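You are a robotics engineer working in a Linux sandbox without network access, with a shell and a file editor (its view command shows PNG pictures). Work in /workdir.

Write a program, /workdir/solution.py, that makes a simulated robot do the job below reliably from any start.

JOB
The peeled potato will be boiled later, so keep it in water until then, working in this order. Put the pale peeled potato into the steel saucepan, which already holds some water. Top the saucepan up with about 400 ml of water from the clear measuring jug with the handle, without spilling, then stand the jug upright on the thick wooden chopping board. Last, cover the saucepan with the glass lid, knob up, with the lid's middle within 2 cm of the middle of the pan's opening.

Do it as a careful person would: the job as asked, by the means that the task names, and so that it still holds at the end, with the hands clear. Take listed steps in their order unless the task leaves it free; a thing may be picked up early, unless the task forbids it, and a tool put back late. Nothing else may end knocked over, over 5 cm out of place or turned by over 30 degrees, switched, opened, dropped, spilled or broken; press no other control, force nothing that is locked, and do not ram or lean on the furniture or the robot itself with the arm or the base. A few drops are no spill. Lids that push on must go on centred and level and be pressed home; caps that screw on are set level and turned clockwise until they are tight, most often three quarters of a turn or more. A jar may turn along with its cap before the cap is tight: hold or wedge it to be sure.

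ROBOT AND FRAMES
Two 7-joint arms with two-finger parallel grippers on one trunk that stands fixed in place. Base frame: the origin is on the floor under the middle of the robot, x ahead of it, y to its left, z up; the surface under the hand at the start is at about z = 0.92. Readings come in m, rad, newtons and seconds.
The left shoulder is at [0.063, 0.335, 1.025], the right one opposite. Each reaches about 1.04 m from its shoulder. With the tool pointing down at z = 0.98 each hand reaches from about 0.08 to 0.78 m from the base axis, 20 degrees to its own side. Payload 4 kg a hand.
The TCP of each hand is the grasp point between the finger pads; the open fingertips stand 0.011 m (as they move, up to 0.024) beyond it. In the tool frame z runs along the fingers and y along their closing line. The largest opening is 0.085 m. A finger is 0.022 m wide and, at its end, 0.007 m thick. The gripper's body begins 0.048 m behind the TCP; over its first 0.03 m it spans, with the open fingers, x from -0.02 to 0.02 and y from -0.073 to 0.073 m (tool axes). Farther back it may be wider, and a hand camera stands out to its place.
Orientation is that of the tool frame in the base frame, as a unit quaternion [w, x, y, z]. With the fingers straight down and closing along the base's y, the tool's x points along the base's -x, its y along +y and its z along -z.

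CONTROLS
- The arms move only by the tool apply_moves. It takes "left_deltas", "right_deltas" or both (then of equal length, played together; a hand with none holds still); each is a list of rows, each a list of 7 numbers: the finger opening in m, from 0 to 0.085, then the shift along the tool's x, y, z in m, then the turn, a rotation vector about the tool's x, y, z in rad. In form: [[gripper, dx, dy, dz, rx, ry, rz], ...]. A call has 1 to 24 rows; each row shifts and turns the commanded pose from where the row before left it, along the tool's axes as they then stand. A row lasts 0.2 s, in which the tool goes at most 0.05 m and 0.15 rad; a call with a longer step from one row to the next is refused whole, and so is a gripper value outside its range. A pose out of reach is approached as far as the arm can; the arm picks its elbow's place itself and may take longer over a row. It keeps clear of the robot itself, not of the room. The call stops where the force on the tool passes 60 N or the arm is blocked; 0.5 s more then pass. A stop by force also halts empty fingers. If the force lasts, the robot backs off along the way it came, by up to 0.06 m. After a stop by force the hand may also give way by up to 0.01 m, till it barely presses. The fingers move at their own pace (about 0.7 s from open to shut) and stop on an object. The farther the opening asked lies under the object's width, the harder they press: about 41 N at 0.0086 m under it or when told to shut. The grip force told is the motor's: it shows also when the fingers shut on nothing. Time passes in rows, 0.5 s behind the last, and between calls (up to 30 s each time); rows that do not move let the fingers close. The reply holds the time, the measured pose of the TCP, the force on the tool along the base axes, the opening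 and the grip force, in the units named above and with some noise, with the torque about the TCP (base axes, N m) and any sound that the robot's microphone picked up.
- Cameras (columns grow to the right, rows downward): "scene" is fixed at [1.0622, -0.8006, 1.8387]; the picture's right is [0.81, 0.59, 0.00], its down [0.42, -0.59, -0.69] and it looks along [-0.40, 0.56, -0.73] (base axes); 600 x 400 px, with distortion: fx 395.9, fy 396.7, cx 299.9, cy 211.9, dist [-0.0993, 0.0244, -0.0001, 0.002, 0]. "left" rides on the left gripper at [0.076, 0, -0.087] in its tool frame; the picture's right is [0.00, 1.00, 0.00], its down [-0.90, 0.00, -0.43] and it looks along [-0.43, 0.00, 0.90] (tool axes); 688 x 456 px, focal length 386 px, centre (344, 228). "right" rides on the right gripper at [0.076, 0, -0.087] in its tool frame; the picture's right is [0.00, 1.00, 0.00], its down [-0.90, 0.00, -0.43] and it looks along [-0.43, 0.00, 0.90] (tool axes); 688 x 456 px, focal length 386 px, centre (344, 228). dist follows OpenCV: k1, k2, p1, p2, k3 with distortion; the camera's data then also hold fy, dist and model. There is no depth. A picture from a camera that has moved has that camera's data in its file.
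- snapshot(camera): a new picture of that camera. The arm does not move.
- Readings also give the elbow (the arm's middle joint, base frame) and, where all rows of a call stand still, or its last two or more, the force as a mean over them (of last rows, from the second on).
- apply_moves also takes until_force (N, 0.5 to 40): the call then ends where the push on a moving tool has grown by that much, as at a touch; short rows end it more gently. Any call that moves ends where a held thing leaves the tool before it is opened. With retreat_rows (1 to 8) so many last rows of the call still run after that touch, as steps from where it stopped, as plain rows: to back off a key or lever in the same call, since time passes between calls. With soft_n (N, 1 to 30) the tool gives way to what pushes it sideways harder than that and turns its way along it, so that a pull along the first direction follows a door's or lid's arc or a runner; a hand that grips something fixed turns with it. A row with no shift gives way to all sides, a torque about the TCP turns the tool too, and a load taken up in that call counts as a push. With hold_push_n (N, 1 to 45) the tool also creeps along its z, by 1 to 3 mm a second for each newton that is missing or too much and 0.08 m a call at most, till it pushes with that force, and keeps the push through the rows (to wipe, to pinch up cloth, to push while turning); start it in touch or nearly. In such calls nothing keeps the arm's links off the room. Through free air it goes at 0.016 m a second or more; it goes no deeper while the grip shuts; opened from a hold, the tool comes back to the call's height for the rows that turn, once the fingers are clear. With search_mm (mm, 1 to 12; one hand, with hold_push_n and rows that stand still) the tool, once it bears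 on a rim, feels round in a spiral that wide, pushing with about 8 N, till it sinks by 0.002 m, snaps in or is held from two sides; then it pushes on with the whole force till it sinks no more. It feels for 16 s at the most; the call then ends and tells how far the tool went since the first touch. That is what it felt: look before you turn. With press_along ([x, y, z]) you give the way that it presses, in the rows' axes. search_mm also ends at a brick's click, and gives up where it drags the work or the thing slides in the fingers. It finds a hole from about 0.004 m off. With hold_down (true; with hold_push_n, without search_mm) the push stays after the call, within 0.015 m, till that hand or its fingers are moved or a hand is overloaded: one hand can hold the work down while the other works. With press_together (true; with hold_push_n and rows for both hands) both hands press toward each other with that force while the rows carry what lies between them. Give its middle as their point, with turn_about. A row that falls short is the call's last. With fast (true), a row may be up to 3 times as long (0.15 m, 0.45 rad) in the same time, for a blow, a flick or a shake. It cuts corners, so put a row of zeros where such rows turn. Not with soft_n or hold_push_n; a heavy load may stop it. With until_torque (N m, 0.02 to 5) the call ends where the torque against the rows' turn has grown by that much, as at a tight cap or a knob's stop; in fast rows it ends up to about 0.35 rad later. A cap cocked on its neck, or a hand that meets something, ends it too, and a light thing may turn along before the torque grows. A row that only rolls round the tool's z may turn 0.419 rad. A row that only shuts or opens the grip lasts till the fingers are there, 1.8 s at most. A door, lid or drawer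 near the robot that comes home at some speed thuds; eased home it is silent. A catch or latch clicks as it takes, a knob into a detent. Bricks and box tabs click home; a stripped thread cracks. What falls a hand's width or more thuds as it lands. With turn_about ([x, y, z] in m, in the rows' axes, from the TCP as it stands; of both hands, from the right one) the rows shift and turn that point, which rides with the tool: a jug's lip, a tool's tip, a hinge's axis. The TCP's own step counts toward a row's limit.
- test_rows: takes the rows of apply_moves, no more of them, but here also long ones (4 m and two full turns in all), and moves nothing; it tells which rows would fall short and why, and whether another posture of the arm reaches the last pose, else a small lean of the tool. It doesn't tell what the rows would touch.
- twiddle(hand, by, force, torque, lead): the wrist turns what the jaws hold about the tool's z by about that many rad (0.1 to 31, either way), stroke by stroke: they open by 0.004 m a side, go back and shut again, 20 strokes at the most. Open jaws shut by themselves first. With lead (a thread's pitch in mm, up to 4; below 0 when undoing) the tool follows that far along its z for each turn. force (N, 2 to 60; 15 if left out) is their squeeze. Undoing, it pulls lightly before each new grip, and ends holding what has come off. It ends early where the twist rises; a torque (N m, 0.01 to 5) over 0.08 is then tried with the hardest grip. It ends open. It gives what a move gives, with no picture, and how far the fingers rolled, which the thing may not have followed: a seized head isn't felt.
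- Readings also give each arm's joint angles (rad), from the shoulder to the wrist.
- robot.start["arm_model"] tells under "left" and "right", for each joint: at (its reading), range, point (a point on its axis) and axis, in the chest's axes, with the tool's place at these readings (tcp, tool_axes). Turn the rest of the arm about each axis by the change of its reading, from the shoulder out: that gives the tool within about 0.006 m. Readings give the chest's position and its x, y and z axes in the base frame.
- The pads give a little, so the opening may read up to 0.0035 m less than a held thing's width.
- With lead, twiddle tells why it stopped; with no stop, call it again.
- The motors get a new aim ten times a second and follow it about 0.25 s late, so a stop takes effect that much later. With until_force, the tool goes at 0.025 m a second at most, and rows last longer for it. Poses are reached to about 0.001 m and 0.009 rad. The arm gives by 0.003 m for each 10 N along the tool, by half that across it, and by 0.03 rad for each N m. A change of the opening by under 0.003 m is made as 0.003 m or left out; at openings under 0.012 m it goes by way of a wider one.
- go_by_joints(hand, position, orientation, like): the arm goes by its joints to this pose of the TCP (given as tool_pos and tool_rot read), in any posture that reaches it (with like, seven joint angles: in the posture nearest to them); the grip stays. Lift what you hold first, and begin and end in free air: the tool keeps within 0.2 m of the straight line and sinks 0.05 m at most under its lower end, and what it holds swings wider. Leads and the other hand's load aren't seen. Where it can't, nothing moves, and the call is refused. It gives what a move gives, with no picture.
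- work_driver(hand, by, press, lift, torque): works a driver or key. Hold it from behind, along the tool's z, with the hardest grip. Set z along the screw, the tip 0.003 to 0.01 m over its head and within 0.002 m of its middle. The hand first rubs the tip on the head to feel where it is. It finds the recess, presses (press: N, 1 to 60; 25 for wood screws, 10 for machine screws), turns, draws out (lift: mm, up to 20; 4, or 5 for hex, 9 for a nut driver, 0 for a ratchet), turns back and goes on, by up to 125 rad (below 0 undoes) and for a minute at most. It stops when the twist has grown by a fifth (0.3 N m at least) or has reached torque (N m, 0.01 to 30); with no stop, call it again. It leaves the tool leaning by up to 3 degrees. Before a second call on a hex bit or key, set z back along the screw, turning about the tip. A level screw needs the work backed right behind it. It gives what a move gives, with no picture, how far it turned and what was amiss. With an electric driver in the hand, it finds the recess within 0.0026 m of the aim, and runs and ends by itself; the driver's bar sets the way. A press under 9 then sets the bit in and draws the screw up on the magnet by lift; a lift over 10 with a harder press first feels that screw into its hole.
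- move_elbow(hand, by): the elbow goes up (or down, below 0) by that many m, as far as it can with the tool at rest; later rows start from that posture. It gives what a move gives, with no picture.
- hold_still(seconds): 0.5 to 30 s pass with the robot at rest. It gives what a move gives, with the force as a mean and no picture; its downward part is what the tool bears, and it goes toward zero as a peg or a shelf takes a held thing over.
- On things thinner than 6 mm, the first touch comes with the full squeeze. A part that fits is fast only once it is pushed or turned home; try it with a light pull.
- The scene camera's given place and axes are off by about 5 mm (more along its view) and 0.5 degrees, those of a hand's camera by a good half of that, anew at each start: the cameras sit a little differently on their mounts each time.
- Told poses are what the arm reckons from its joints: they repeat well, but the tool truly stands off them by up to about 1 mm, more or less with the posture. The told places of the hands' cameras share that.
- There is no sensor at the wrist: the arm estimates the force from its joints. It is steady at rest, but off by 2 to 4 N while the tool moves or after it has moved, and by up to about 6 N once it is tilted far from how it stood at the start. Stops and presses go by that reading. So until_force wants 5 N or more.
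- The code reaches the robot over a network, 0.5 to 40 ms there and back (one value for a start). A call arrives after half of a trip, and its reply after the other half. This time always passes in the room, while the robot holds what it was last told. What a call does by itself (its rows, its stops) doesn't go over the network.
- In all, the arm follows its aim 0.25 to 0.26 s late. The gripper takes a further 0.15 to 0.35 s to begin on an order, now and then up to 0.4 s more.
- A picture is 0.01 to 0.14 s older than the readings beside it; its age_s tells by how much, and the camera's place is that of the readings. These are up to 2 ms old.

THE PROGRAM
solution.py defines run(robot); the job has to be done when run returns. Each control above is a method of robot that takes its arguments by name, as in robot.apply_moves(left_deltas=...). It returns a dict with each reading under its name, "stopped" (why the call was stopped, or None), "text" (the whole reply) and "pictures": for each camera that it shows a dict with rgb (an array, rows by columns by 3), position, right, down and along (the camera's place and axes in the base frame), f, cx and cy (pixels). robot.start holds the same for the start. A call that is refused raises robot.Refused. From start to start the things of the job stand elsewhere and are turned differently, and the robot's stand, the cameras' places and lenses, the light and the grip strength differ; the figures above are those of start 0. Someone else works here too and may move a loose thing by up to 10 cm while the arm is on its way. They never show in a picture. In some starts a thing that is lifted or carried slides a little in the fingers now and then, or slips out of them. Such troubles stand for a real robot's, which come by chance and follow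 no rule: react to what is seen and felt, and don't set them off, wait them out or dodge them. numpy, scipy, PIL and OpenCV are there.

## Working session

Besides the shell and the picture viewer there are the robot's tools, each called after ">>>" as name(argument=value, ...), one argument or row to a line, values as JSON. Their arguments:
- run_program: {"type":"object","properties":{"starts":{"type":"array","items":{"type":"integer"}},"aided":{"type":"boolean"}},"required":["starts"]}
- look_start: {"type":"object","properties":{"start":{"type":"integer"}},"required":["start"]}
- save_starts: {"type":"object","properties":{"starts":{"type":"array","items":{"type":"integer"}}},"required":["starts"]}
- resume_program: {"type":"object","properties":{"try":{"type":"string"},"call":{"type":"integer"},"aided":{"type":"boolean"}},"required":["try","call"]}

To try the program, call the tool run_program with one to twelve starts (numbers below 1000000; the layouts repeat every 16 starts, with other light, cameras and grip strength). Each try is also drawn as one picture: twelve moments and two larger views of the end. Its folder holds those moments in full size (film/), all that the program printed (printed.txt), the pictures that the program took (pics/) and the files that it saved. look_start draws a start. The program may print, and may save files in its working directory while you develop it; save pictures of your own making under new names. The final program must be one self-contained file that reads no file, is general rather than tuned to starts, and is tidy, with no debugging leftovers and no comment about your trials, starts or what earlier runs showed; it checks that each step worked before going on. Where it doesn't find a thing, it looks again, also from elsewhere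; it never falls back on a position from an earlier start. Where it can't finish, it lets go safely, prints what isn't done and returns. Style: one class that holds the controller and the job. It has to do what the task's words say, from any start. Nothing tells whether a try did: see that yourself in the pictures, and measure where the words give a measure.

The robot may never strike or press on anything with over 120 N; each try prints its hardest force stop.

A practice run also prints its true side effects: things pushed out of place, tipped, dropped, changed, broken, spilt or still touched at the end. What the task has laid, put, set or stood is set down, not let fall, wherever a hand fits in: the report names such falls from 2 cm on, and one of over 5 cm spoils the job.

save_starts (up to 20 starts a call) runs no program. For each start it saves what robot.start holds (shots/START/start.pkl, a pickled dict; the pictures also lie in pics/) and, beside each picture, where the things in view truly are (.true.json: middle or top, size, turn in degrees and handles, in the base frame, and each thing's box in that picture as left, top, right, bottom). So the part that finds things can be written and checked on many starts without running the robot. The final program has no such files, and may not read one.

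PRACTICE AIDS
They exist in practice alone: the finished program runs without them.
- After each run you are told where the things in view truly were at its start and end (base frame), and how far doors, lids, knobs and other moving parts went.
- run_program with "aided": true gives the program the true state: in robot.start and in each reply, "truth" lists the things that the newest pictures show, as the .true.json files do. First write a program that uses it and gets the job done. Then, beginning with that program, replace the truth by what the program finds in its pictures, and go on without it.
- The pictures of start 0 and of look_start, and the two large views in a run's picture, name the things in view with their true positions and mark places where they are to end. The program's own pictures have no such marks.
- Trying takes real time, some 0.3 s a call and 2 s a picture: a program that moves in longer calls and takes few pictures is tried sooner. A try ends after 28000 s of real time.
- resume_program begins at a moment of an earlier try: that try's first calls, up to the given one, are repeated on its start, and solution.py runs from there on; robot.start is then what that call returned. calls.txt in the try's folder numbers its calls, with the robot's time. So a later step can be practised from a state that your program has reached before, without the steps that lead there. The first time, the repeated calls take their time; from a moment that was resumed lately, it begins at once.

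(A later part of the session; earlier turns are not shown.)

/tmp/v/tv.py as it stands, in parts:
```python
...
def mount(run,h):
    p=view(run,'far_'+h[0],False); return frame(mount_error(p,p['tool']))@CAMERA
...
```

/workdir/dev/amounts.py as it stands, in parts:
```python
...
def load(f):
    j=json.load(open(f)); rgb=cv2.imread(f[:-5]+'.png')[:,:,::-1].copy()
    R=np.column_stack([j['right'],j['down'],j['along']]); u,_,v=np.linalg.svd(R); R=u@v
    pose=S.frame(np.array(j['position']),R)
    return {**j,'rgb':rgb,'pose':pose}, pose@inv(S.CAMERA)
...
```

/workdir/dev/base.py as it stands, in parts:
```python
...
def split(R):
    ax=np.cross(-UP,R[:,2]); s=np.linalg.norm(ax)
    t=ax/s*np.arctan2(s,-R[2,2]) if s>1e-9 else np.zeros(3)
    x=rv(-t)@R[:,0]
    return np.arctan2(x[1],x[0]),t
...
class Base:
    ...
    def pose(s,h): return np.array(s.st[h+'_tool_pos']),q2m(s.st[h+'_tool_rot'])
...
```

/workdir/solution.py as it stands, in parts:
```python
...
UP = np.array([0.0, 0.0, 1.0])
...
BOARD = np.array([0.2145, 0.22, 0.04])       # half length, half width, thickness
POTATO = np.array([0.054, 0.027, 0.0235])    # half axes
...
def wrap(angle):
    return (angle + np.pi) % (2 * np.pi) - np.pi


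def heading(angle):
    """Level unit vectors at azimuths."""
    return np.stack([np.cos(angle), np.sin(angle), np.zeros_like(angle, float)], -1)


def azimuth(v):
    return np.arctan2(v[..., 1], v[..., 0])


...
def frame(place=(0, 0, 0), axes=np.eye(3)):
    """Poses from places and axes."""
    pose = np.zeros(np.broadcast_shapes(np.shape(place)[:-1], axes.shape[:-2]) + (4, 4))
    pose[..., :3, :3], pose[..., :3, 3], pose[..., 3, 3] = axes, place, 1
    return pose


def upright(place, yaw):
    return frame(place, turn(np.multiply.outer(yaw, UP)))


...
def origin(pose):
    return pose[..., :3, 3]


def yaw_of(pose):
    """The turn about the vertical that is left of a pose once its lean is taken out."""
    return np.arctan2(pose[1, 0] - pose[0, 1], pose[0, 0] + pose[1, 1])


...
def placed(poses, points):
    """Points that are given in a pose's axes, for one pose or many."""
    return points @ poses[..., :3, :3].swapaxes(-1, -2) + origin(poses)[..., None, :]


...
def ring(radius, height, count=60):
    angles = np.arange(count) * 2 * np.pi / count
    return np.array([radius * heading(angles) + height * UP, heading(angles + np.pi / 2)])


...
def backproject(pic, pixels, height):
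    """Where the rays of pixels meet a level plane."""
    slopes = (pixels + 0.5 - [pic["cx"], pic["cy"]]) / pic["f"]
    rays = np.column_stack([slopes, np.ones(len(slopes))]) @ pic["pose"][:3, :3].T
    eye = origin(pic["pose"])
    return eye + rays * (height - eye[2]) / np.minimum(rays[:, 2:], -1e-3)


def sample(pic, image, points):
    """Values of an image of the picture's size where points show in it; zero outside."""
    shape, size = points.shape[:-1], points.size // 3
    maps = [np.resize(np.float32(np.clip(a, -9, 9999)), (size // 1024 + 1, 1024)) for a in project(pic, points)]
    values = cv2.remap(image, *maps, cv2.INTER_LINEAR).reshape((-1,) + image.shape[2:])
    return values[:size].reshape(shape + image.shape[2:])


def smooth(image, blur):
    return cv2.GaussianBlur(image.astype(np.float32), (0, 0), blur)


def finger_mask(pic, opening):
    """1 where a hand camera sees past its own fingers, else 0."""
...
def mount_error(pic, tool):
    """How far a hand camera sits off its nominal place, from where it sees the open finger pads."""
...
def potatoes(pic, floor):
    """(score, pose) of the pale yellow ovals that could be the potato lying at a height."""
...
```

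View /tmp/v/m.png

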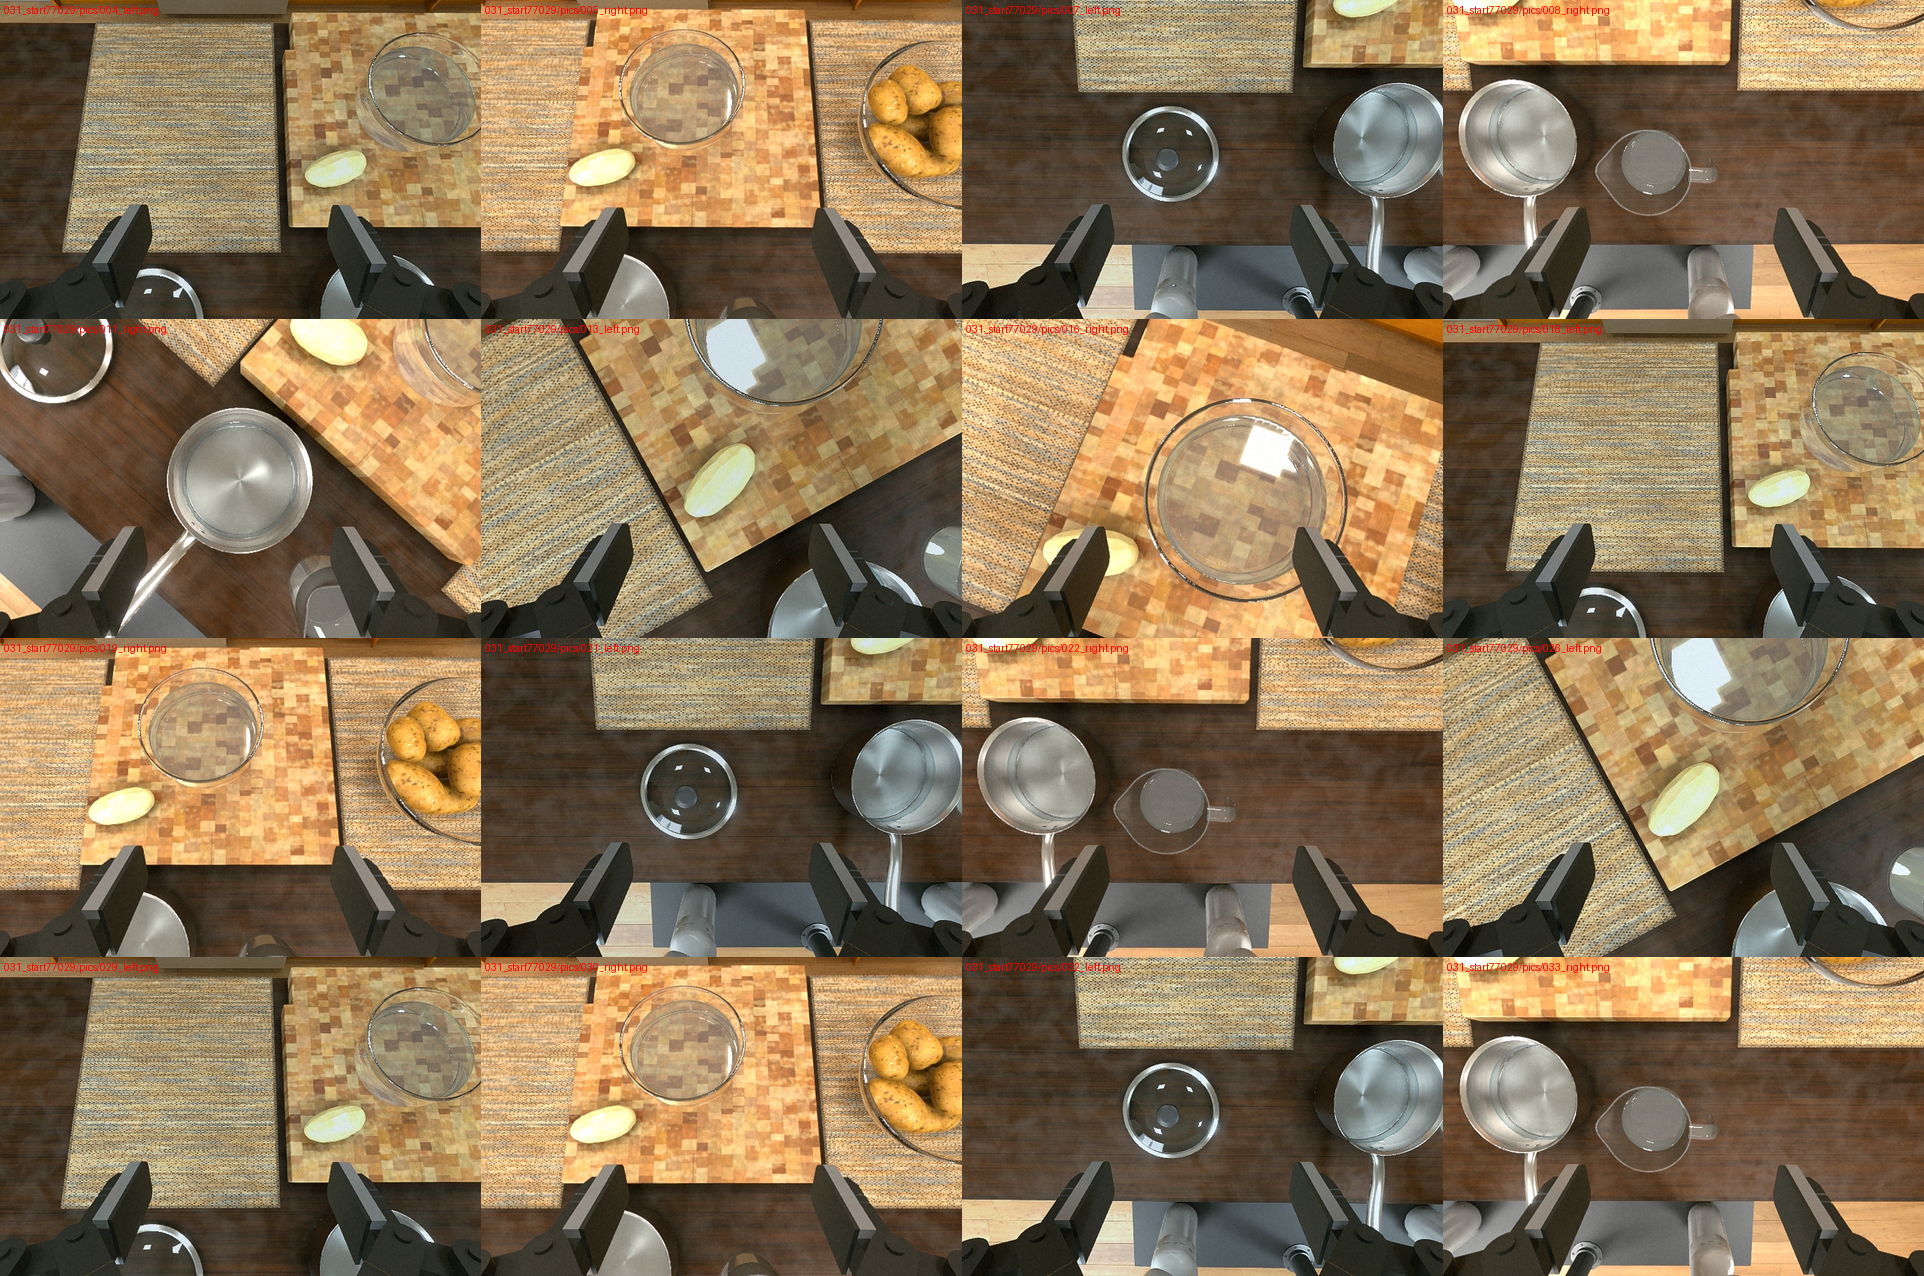

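View /tmp/v/tops031.png

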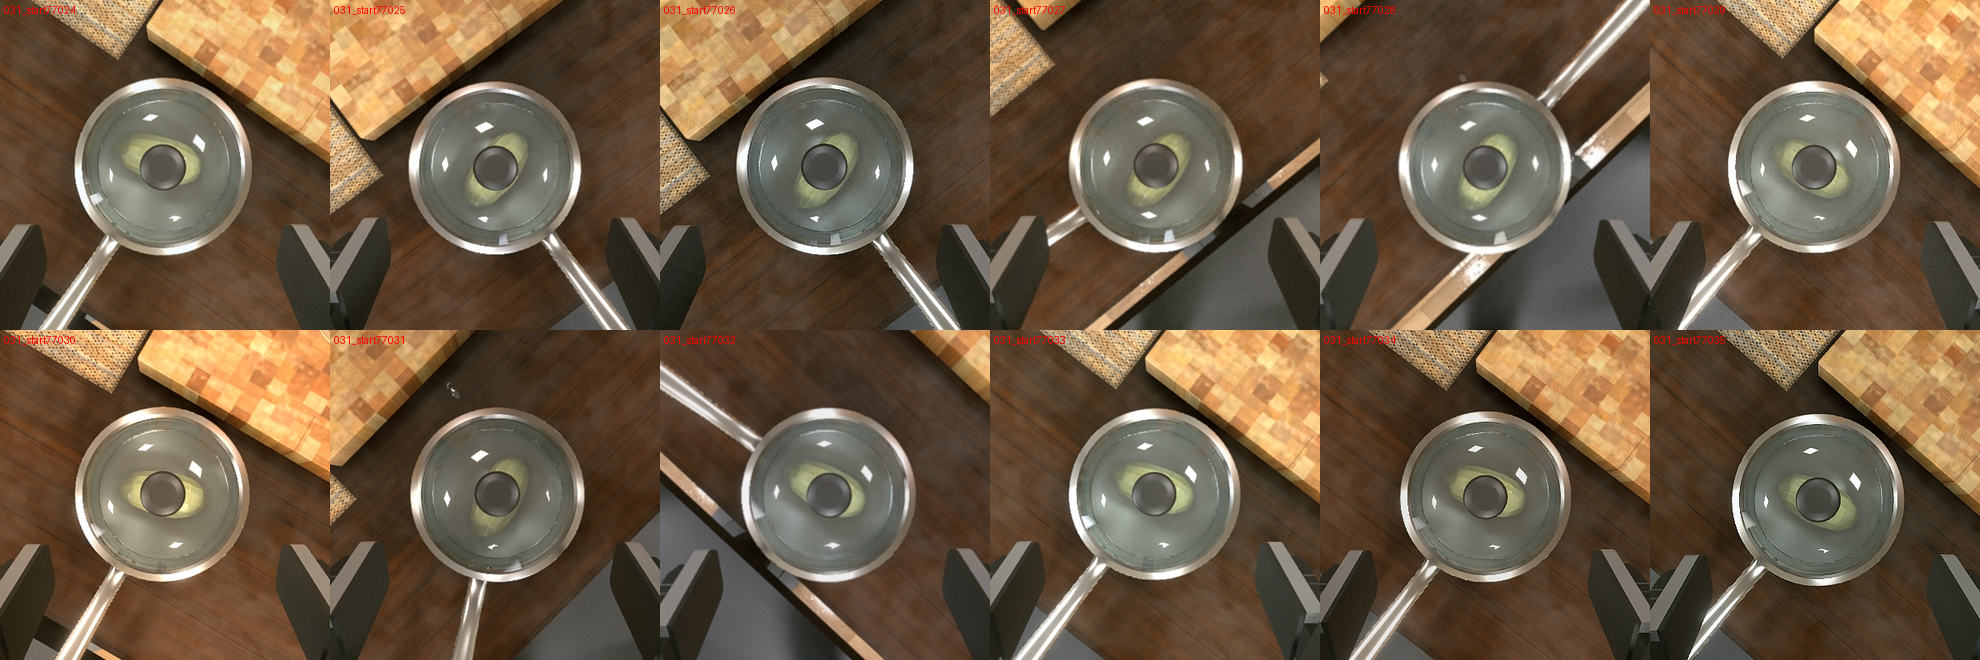

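```bash
cd /workdir && ls dev dev/src; cat > dev/pot1.py <<'E'
import sys, glob, os
sys.path.insert(0,'/workdir'); sys.path.insert(0,'/workdir/dev')
import solution as S, numpy as np, cv2
from amounts import load
d='/workdir/runs/031_start77029'
ims=[]
for n in (4,13,26,36,38,40,44):
    f=f'{d}/pics/{n:03d}_left.json'
    pic,tool=load(f); pic['clear']=S.finger_mask(pic,0.085)
    r=sorted(S.potatoes(pic,0.96),key=lambda i:-i[0])[:5]
    print(n,[(round(s,2),np.round(S.origin(p)[:2],3).tolist()) for s,p in r])
    red, green, blue = np.moveaxis(S.smooth(pic["rgb"], 1.5), 2, 0)
    hue = (green - blue) / np.maximum(red - blue + 8, 1) * np.clip((red - blue - 10) / 15, 0, 1)
    if n in (13,26,38,40): ims.append(np.hstack([pic['rgb'][:,:,::-1],cv2.applyColorMap(np.uint8(np.clip((hue-0.4)/0.8,0,1)*255),cv2.COLORMAP_JET)]))
    if n==13: print(pic['rgb'][228,344], hue[228,344], pic['rgb'][60,360], np.percentile(hue[150:200,450:550],[10,50,90,99]))
cv2.imwrite('/tmp/v/a.png',cv2.resize(np.vstack(ims),None,fx=.7,fy=.7))
E
python dev/pot1.py
```

```text
dev:
amounts.py
base.py
build.sh
drops.py
e1.py
e2.py
e3.py
e4.py
e5.py
e6.py
ed.py
ends.py
final_v1.py
geo.py
lids.py
mont.py
ov.py
pk.py
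show.py
slides.py
src
v_core.py
v_find.py

dev/src:
a_head.py
b_vision.py
c_arm.py
d_job.py
e_dev.py
x1.py
x2.py
x3.py
x4.py
x5.py
x6.py
x7.py
4 [(np.float64(0.4), [0.638, 0.018]), (np.float64(0.39), [0.638, 0.018]), (np.float64(0.38), [0.637, 0.018]), (np.float64(0.37), [0.638, 0.018]), (np.float64(0.32), [0.638, 0.018])]
13 [(np.float64(0.59), [0.761, -0.07]), (np.float64(0.59), [0.761, -0.07]), (np.float64(0.59), [0.761, -0.07]), (np.float64(0.59), [0.761, -0.07]), (np.float64(0.59), [0.761, -0.07])]
[210 225 179] 1.186725 [206 222 229] [0.45103649 0.49159484 0.59171293 0.63843258]
26 [(np.float64(0.56), [0.761, -0.07]), (np.float64(0.56), [0.761, -0.07]), (np.float64(0.56), [0.761, -0.07]), (np.float64(0.56), [0.761, -0.07]), (np.float64(0.56), [0.761, -0.07])]
36 [(np.float64(0.57), [0.64, 0.016]), (np.float64(0.55), [0.762, -0.07]), (np.float64(0.55), [0.762, -0.07]), (np.float64(0.55), [0.762, -0.07]), (np.float64(0.55), [0.762, -0.07])]
38 [(np.float64(0.75), [0.641, 0.02]), (np.float64(0.74), [0.641, 0.02]), (np.float64(0.73), [0.641, 0.02]), (np.float64(0.72), [0.641, 0.02]), (np.float64(0.65), [0.64, 0.018])]
40 [(np.float64(0.95), [0.64, 0.02]), (np.float64(0.93), [0.64, 0.02]), (np.float64(0.92), [0.64, 0.02]), (np.float64(0.91), [0.64, 0.02]), (np.float64(0.9), [0.64, 0.021])]
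44 [(np.float64(0.87), [0.642, 0.019]), (np.float64(0.86), [0.642, 0.019]), (np.float64(0.85), [0.642, 0.019]), (np.float64(0.84), [0.642, 0.019]), (np.float64(0.83), [0.642, 0.02])]
```

View /tmp/v/a.png

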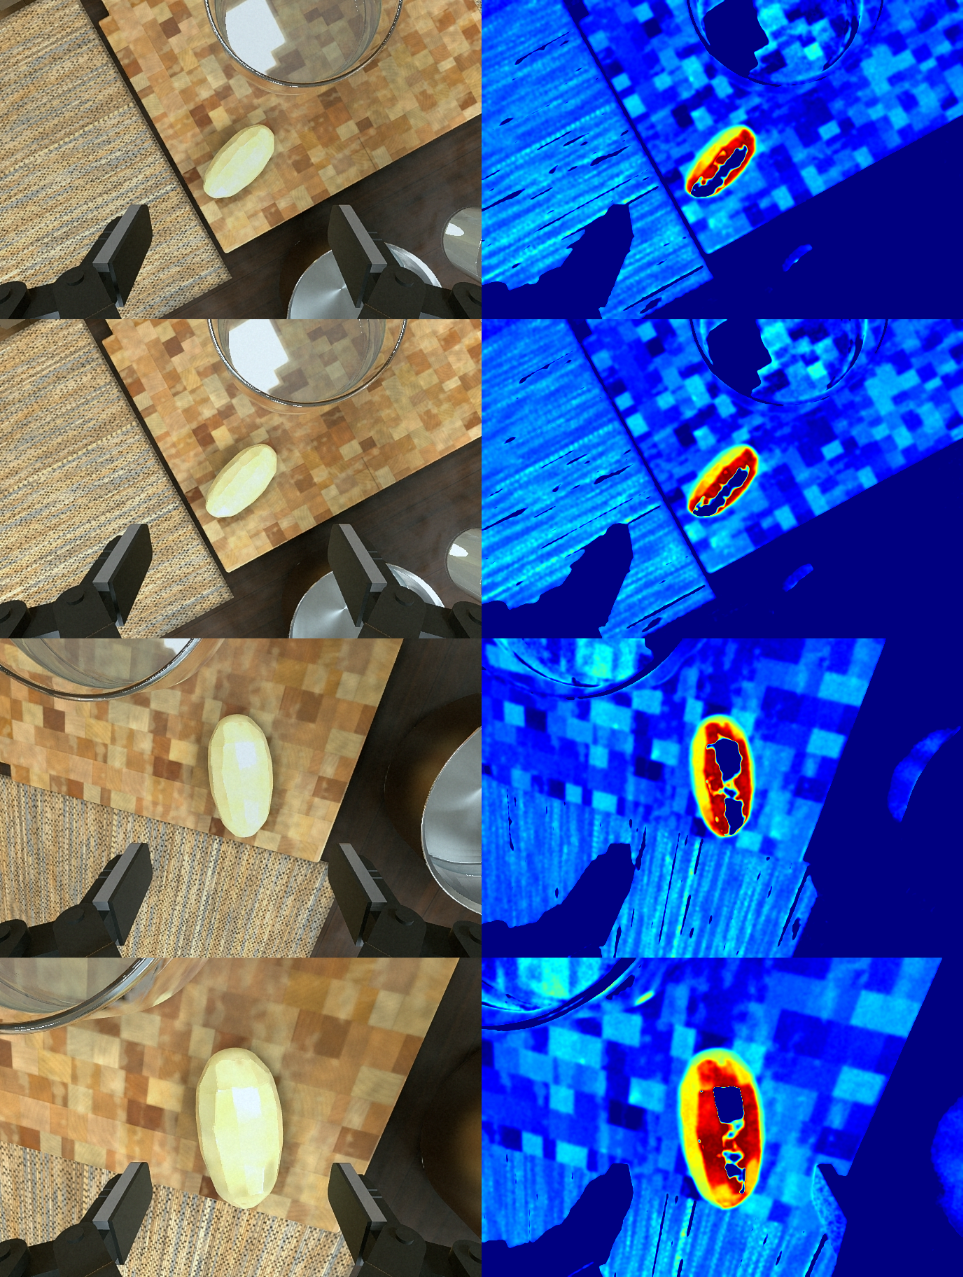

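```bash
cd /workdir && cp solution.py dev/final_v2.py && ls runs | cut -c1-3 | uniq -c | tr '\n' ' '; cat > dev/white.py <<'E'
import sys, glob, os
import numpy as np, cv2
from multiprocessing import Pool
def one(a):
    d,h=a
    m=np.array([cv2.GaussianBlur(cv2.imread(f)[:,:,::-1],(0,0),2).reshape(-1,3).max(0) for f in sorted(glob.glob(f'{d}/pics/*_{h}.png'))])
    return os.path.basename(d),h,m.max(0),m[0],m.min(0)
ds=[d for p in ('019','021','022','023','029','030','031') for d in sorted(glob.glob(f'/workdir/runs/{p}_start*'))]
with Pool(4) as P: R=P.map(one,[(d,h) for d in ds for h in ('left','right')])
R.sort(key=lambda r:int(r[2].sum()))
for r in R[:25]+R[-3:]: print(*r)
W=np.array([r[2] for r in R],float)
print(np.percentile(W,[0,5,25,50,75],axis=0)); print(np.percentile(W[:,0]/W[:,2],[0,5,50,95,100]),np.percentile(W[:,1]/W[:,2],[0,5,50,95,100]))
E
python dev/white.py; nproc
```

```text
      1 002       1 003       1 004       1 005       8 006       1 007       1 008       1 009       2 010       1 011       1 012       4 013       6 014       6 015      12 016       4 018      12 019       6 020      12 021      12 022      12 023       2 024       2 025       1 026       1 027       1 028      12 029      12 030      12 031 022_start1233 left [190 188 189] [178 177 176] [158 159 159]
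021_start222 right [230 226 219] [193 191 188] [193 180 177]
022_start1239 right [255 247 232] [240 223 205] [215 185 147]
019_start213 right [253 247 241] [253 247 241] [206 176 148]
022_start1234 left [253 249 245] [243 239 227] [205 202 199]
021_start231 right [255 255 239] [255 255 224] [230 201 171]
021_start228 right [254 247 251] [227 227 232] [219 214 203]
030_start3015 right [249 252 252] [241 242 236] [218 189 158]
030_start3018 left [254 254 246] [247 240 232] [220 213 205]
029_start3005 right [249 254 252] [223 230 230] [203 205 197]
030_start3021 right [255 251 250] [224 219 214] [215 179 148]
019_start212 right [255 251 251] [232 217 215] [213 204 205]
030_start3021 left [253 253 251] [253 253 251] [212 212 207]
031_start77029 left [247 255 255] [217 227 234] [216 224 230]
021_start227 right [255 255 248] [229 228 222] [222 193 162]
023_start50048 left [255 255 248] [255 248 229] [247 222 198]
021_start224 left [255 253 252] [243 238 234] [229 220 215]
030_start3020 right [255 255 251] [254 245 238] [225 216 166]
019_start208 left [252 255 255] [237 255 255] [221 247 250]
023_start50045 left [255 255 252] [228 229 226] [220 210 195]
023_start50052 right [255 255 252] [251 246 241] [231 204 164]
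030_start3012 left [255 254 253] [245 242 240] [225 194 174]
022_start1234 right [255 255 253] [255 242 231] [237 191 148]
022_start1235 left [255 254 254] [225 232 226] [200 172 133]
029_start3002 left [253 255 255] [253 255 255] [220 228 231]
031_start77034 right [255 255 255] [248 248 245] [231 212 157]
031_start77035 left [255 255 255] [255 255 255] [242 244 242]
031_start77035 right [255 255 255] [255 255 255] [234 196 154]
[[190.   188.   189.  ]
 [253.   252.35 248.7 ]
 [255.   255.   255.  ]
 [255.   255.   255.  ]
 [255.   255.   255.  ]]
[0.96862745 1.         1.         1.01857769 1.09913793] [0.98406375 1.         1.         1.01452523 1.06694561]
2
```

```bash
cd /workdir && ls shots | head -50 | tr '\n' ' '; ls shots/100 shots/100/pics; python -c "
import json,glob
print(open(glob.glob('shots/100/pics/*scene.true.json')[0]).read()[:1500])"; ls runs/031_start77024/pics/*.png | xargs -n1 basename | tr '\n' ' '; cat runs/031_start77024/pics/013_left.json
```

```text
0 1 10 100 101 102 103 104 105 106 107 108 109 11 110 111 112 113 114 115 116 117 118 119 12 13 14 15 2 3 4 5 6 7 8 9 shots/100:
pics
start.pkl

shots/100/pics:
000_left.json
000_left.png
000_left.true.json
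000_right.json
000_right.png
000_right.true.json
000_scene.json
000_scene.png
000_scene.true.json
{"time_s": 0.0, "things": [{"name": "peeled potato", "centre": [0.69, 0.069, 0.982], "size": [0.108, 0.054, 0.047], "yaw": -71.0, "tilt": 25, "foot_top_z": [0.949, 1.016], "box": [342, 188, 361, 218]}, {"name": "saucepan", "centre": [0.326, 0.002, 0.969], "size": [0.344, 0.178, 0.097], "yaw": -86.0, "tilt": 0, "foot_top_z": [0.92, 1.017], "handles": [[0.333, -0.107, 1.005]], "box": [197, 145, 264, 230]}, {"name": "measuring jug", "centre": [0.327, -0.388, 0.992], "size": [0.173, 0.12, 0.145], "yaw": 102.0, "tilt": 0, "foot_top_z": [0.92, 1.065], "handles": [[0.31, -0.309, 1.0]], "box": [118, 257, 183, 339]}, {"name": "chopping board", "centre": [0.809, -0.078, 0.94], "size": [0.44, 0.429, 0.04], "yaw": -90.0, "tilt": 0, "foot_top_z": [0.92, 0.96], "box": [277, 184, 467, 366]}, {"name": "saucepan lid", "centre": [0.372, 0.386, 0.949], "size": [0.18, 0.18, 0.058], "yaw": -64.0, "tilt": 0, "foot_top_z": [0.92, 0.978], "handles": [[0.372, 0.386, 0.972]], "box": [258, 117, 308, 148]}]}
000_left.png 000_right.png 000_scene.png 004_left.png 005_right.png 007_left.png 008_right.png 011_right.png 013_left.png 016_left.png 018_left.png 022_left.png 029_right.png 036_right.png 043_right.png 045_right.png 047_right.png 050_left.png 051_right.png 053_right.png 056_right.png 058_right.png 061_right.png 065_right.png 068_right.png 074_left.png 075_right.png 077_left.png 078_right.png 081_right.png 083_right.png 086_right.png 088_right.png 095_right.png 097_left.png 100_left.png 101_right.png 110_right.png 112_left.png 115_right.png 117_left.png 119_left.png 121_left.png 125_left.png 128_left.png 132_left.png 134_right.png 143_right.png {"position": [0.7132, 0.0335, 1.2997], "right": [-0.4195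, -0.9078, 0.0105], "down": [-0.9049, 0.4172, -0.0854], "along": [0.0731, -0.0454, -0.9963], "f": 386.1, "cx": 344.0, "cy": 228.0, "age_s": 0.052}
```

```bash
cd /workdir && cat > dev/potset.py <<'E'
import sys, glob, os, json, pickle
sys.path.insert(0,'/workdir'); sys.path.insert(0,'/workdir/dev')
import solution as S, numpy as np, cv2
from amounts import load
from multiprocessing import Pool
def truth(k):
    T={t['name']:t for t in json.load(open(f'/workdir/shots/{k%16}/pics/000_scene.true.json'))['things']}
    return T
def one(d):
    cv2.setNumThreads(1)
    T=truth(int(d.split('start')[1])); mount={}
    for h in ('left','right'):
        p0,t0=load(d+f'/pics/000_{h}.json'); mount[h]=S.frame(S.mount_error(p0,t0))@S.CAMERA
    pot=np.array(T['peeled potato']['centre']); pyaw=np.radians(T['peeled potato']['yaw'])
    pan=np.array(T['saucepan']['centre'])-0.083*S.heading(np.radians(T['saucepan']['yaw'])); pan[2]=0.92
    b=T['chopping board']; board=S.upright(np.array(b['centre'][:2]+[0.92]),np.radians(b['yaw']+90))
    out=[]; phase='board'
    for f in sorted(glob.glob(d+'/pics/*t.json')):
        if os.path.basename(f)[:3]=='000': continue
        h='left' if 'left' in os.path.basename(f) else 'right'
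        pic,tool=load(f); pose=tool@mount[h]; pic['pose']=pose
        clear=S.finger_mask(pic,0.085)
        if phase=='board':
            pts=S.placed(S.upright(pot,pyaw),S.ring(1,0,20)[0]*[0.056,0.03,0])
            vis=S.sample(pic,clear,pts).mean()
            kind='grasp' if tool[2,3]<1.01 else 'hover' if tool[2,3]<1.12 else 'above' if tool[2,3]<1.25 else 'survey'
            out.append(dict(f=f,pose=pose,kind=kind,vis=vis,true=pot,yaw=pyaw,pan=pan,board=board))
            if tool[2,3]<1.01: phase='pan'
        else:
            t=S.origin(pose)+0.34*pose[:3,2]
            if np.linalg.norm(t-pan)<0.03:
                out.append(dict(f=f,pose=pose,kind='pan',vis=1,true=pan+[0,0,.03],yaw=None,pan=pan,board=board)); break
    return out
if __name__=='__main__':
    ds=[d for p in ('019','021','022','023','029','030','031') for d in sorted(glob.glob(f'/workdir/runs/{p}_start*'))]
    with Pool(2) as P: R=sum(P.map(one,ds),[])
    pickle.dump(R,open('/tmp/potset.pkl','wb'))
    import collections
    print(collections.Counter((r['kind'],round(float(r['vis']),1)) for r in R))
E
time python dev/potset.py
```

```text
Counter({('survey', 1.0): 178, ('hover', 1.0): 168, ('survey', 0.0): 132, ('above', 1.0): 107, ('pan', 1.0): 84, ('grasp', 0.9): 38, ('grasp', 0.8): 37, ('above', 0.6): 28, ('survey', 0.3): 28, ('above', 0.0): 21, ('survey', 0.4): 12, ('above', 0.5): 7, ('grasp', 1.0): 7, ('survey', 0.2): 6, ('above', 0.8): 5, ('above', 0.7): 4, ('grasp', 0.7): 2, ('above', 0.4): 2})
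real	0m42.735s
user	1m12.926s
sys	0m7.078s
```

```bash
cd /workdir && cat > dev/pot2.py <<'E'
import sys, glob, os, json, pickle
sys.path.insert(0,'/workdir'); sys.path.insert(0,'/workdir/dev')
import solution as S, numpy as np, cv2
from solution import smooth, backproject, POTATO, UP, origin, upright, azimuth
from amounts import load
from multiprocessing import Pool

def generic(pic, floor, yellow, glare, levels, need):
    found = []
    for level in levels:
        mask = cv2.morphologyEx(np.uint8(((yellow > level) | glare) * pic["clear"]), cv2.MORPH_OPEN, np.ones((7, 7)))
        for contour in cv2.findContours(mask, cv2.RETR_EXTERNAL, cv2.CHAIN_APPROX_NONE)[0]:
            area, hull = cv2.contourArea(contour), cv2.convexHull(contour)
            if area < 400 or glare[contour[:, 0, 1], contour[:, 0, 0]].mean() > need:
                continue
            m = cv2.moments(np.float32(backproject(pic, hull[:, 0], floor + POTATO[2])[:, :2]))
            place = np.array([m["m10"] / m["m00"], m["m01"] / m["m00"], floor])
            ray = place + POTATO[2] * UP - origin(pic["pose"])
            stretch = POTATO[2] * ray[:2] / ray[2]
            spread = 4 * np.array([[m["mu20"], m["mu11"]], [m["mu11"], m["mu02"]]]) / m["m00"]
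            squares, axes = np.linalg.eigh(spread - np.outer(stretch, stretch))
            misfit = np.abs(np.sqrt(np.maximum(squares[::-1], 0)) / POTATO[:2] - 1).sum()
            found.append((1 - misfit - 2 * (1 - area / cv2.contourArea(hull)), upright(place, azimuth(axes[:, 1]))))
    return found

def old(pic,floor): return S.potatoes(pic,floor)
def hue_of(image):
    red, green, blue = np.moveaxis(image, 2, 0)
    return (green - blue) / np.maximum(red - blue + 8, 1) * np.clip((red - blue - 10) / 15, 0, 1)
def A(pic,floor):
    image=smooth(pic['rgb'],1.5); top=image.max((0,1))
    glare=(image[...,1]>0.88*top[1])&(image[...,2]>0.72*top[1])
    return generic(pic,floor,hue_of(image),glare,np.arange(0.56,0.86,0.02),0.5)
def B(pic,floor):
    image=smooth(pic['rgb'],1.5); top=image.max((0,1))
    glare=(image[...,1]>0.88*top[1])&(image[...,2]>0.72*top[1])
    return generic(pic,floor,hue_of(image),glare,np.arange(0.44,1.0,0.03),0.5)
def C(pic,floor):
    image=smooth(pic['rgb'],1.5)
    red, green, blue = np.moveaxis(image, 2, 0)
    hue=(green-blue)/np.maximum(red-blue+8,1)*np.clip((green-blue-8)/12,0,1)
    glare=(green>0.88*green.max())&(blue>0.75*green.max())
    return generic(pic,floor,hue,glare,np.arange(0.44,1.0,0.03),0.5)
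METHODS={k:globals()[k] for k in sys.argv[2].split(',')} if __name__=='__main__' else {}
def one(a):
    i,r,cast=a
    cv2.setNumThreads(1)
    pic,_=load(r['f']); pic['pose']=r['pose']; pic['clear']=S.finger_mask(pic,0.085)
    if cast:
        g=np.random.default_rng(i); gain=g.uniform(0.75,1.1)*np.exp(g.uniform(-cast,cast,3))
        pic['rgb']=np.uint8(np.clip(pic['rgb']*gain,0,255))
    res={}
    for name,fn in METHODS.items():
        found=[]
        for floor in (0.92,0.925,0.96):
            for s,p in fn(pic,floor):
                o=origin(p); fl=0.925 if np.linalg.norm((o-r['pan'])[:2])<0.075 else 0.96 if (S.BOARD[:2]-np.abs((o-origin(r['board']))@r['board'][:3,:2])).min()>0 else 0.92
                if fl==floor: found.append((s,np.linalg.norm((o-r['true'])[:2]),abs(S.wrap(2*(S.yaw_of(p)-(r['yaw'] or 0)))/2)*(r['yaw'] is not None)))
        t=max([f for f in found if f[1]<0.035],default=(-1,np.nan,np.nan)); fa=max([f for f in found if f[1]>=0.035],default=(-1,0,0))
        res[name]=(*t,fa[0])
    return res
if __name__=='__main__':
    R=pickle.load(open('/tmp/potset.pkl','rb')); cast=float(sys.argv[1])
    with Pool(2) as P: out=P.map(one,[(i,r,cast) for i,r in enumerate(R)],8)
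    for name in METHODS:
        print(name)
        for kind in ('survey','above','hover','grasp','pan'):
            idx=[i for i,r in enumerate(R) if r['kind']==kind and (r['vis']>0.95 or kind=='grasp')]
            a=np.array([out[i][name] for i in idx]); allf=np.array([out[i][name][3] for i,r in enumerate(R) if r['kind']==kind])
            print(f"  {kind:7} n={len(a)} true min/2/10/50% {np.round(np.percentile(a[:,0],[0,2,10,50]),2)} missed {(a[:,0]<.55).sum()} beaten {((a[:,3]>a[:,0])&(a[:,3]>.55)).sum()} err50/max {np.round(np.nanpercentile(a[a[:,0]>.55,1],[50,100])*1000,1)} yaw max {np.nanmax(a[a[:,0]>.55,2]):.2f} false max {allf.max():.2f} n>.55 {(allf>.55).sum()}/{len(allf)}")
    pickle.dump(out,open('/tmp/potout.pkl','wb'))
E
time python dev/pot2.py 0 old,A,B,C
```

```text
old
  survey  n=178 true min/2/10/50% [0.17 0.57 0.84 0.94] missed 3 beaten 0 err50/max [ 2.5 12.4] yaw max 0.29 false max 0.92 n>.55 3/356
  above   n=107 true min/2/10/50% [0.15 0.2  0.88 0.95] missed 5 beaten 1 err50/max [1.6 7.2] yaw max 0.11 false max 0.63 n>.55 28/174
  hover   n=168 true min/2/10/50% [0.74 0.9  0.95 0.96] missed 0 beaten 0 err50/max [1.6 4.7] yaw max 0.05 false max 0.59 n>.55 1/168
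  grasp   n=84 true min/2/10/50% [0.78 0.83 0.86 0.91] missed 0 beaten 0 err50/max [2.7 8.4] yaw max 0.06 false max 0.53 n>.55 0/84
  pan     n=84 true min/2/10/50% [0.76 0.87 0.9  0.92] missed 0 beaten 0 err50/max [ 4.  10.4] yaw max 0.00 false max 0.31 n>.55 0/84
A
  survey  n=178 true min/2/10/50% [0.48 0.91 0.93 0.95] missed 1 beaten 0 err50/max [2.5 6.7] yaw max 0.05 false max 0.92 n>.55 3/356
  above   n=107 true min/2/10/50% [-0.62  0.93  0.95  0.96] missed 2 beaten 0 err50/max [1.6 7.2] yaw max 0.04 false max 0.54 n>.55 0/174
  hover   n=168 true min/2/10/50% [-1.    0.93  0.95  0.96] missed 2 beaten 0 err50/max [1.6 4.7] yaw max 0.04 false max 0.59 n>.55 1/168
  grasp   n=84 true min/2/10/50% [0.78 0.84 0.87 0.92] missed 0 beaten 0 err50/max [2.7 8.4] yaw max 0.06 false max 0.53 n>.55 0/84
  pan     n=84 true min/2/10/50% [0.73 0.78 0.85 0.91] missed 0 beaten 0 err50/max [3.9 9.4] yaw max 0.00 false max 0.31 n>.55 0/84
B
  survey  n=178 true min/2/10/50% [0.33 0.91 0.92 0.94] missed 1 beaten 0 err50/max [2.5 6.7] yaw max 0.05 false max 0.92 n>.55 95/356
  above   n=107 true min/2/10/50% [-0.65  0.93  0.94  0.96] missed 2 beaten 0 err50/max [1.6 7. ] yaw max 0.04 false max 0.86 n>.55 9/174
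  hover   n=168 true min/2/10/50% [-5.11  0.93  0.95  0.96] missed 2 beaten 0 err50/max [1.6 4.9] yaw max 0.04 false max 0.59 n>.55 1/168
  grasp   n=84 true min/2/10/50% [0.77 0.84 0.87 0.92] missed 0 beaten 0 err50/max [2.6 9. ] yaw max 0.07 false max 0.53 n>.55 0/84
  pan     n=84 true min/2/10/50% [0.71 0.79 0.86 0.91] missed 0 beaten 0 err50/max [3.9 9.5] yaw max 0.00 false max 0.63 n>.55 2/84
C
  survey  n=178 true min/2/10/50% [0.76 0.91 0.92 0.94] missed 0 beaten 0 err50/max [2.5 6.7] yaw max 0.15 false max 0.92 n>.55 99/356
  above   n=107 true min/2/10/50% [-0.65  0.93  0.94  0.96] missed 2 beaten 0 err50/max [1.6 7. ] yaw max 0.04 false max 0.86 n>.55 9/174
  hover   n=168 true min/2/10/50% [-5.15  0.93  0.95  0.96] missed 2 beaten 0 err50/max [1.6 4.9] yaw max 0.04 false max 0.57 n>.55 1/168
  grasp   n=84 true min/2/10/50% [0.77 0.84 0.88 0.92] missed 0 beaten 0 err50/max [2.6 9. ] yaw max 0.07 false max 0.54 n>.55 0/84
  pan     n=84 true min/2/10/50% [0.72 0.79 0.86 0.91] missed 0 beaten 0 err50/max [4.  9.8] yaw max 0.00 false max 0.63 n>.55 2/84
real	1m34.113s
user	2m49.653s
sys	0m16.131s
```

```bash
cd /workdir && cat > dev/pot3.py <<'E'
import pickle,sys,numpy as np,cv2
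R=pickle.load(open('/tmp/potset.pkl','rb')); out=pickle.load(open('/tmp/potout.pkl','rb')); name=sys.argv[1]
ims=[]
for r,o in zip(R,out):
    o=o[name]
    if ((r['vis']>.95 or r['kind']=='grasp') and o[0]<float(sys.argv[2])) or o[3]>.55:
        print(r['f'][14:],r['kind'],round(float(r['vis']),2),np.round(o,2))
        im=cv2.imread(r['f'][:-4]+'png'); cv2.putText(im,r['f'][18:-5]+f' {o[0]:.2f} {o[3]:.2f}',(5,20),0,0.7,(0,0,255),2); ims.append(cv2.resize(im,None,fx=.7,fy=.7))
ims=ims[:16]
while len(ims)%4: ims.append(ims[0]*0)
cv2.imwrite('/tmp/v/a.png',np.vstack([np.hstack(ims[i:i+4]) for i in range(0,len(ims),4)]))
E
python dev/pot3.py A 0.72
```

```text
022_start1233/pics/005_right.json survey 1.0 [0.91 0.01 0.02 0.64]
022_start1239/pics/004_left.json survey 1.0 [0.48 0.01 0.22 0.38]
022_start1239/pics/007_left.json survey 0.4 [-0.33  0.02  0.36  0.92]
022_start1239/pics/011_left.json above 1.0 [-0.62  0.03  1.31  0.54]
022_start1239/pics/013_left.json above 1.0 [0.53 0.01 0.21 0.28]
022_start1239/pics/016_left.json hover 1.0 [-0.45  0.03  0.56 -0.03]
022_start1239/pics/018_left.json hover 1.0 [-1.   nan  nan -0.1]
022_start1241/pics/006_right.json survey 1.0 [0.94 0.   0.03 0.6 ]
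031_start77029/pics/040_left.json hover 1.0 [0.96 0.   0.03 0.59]
```

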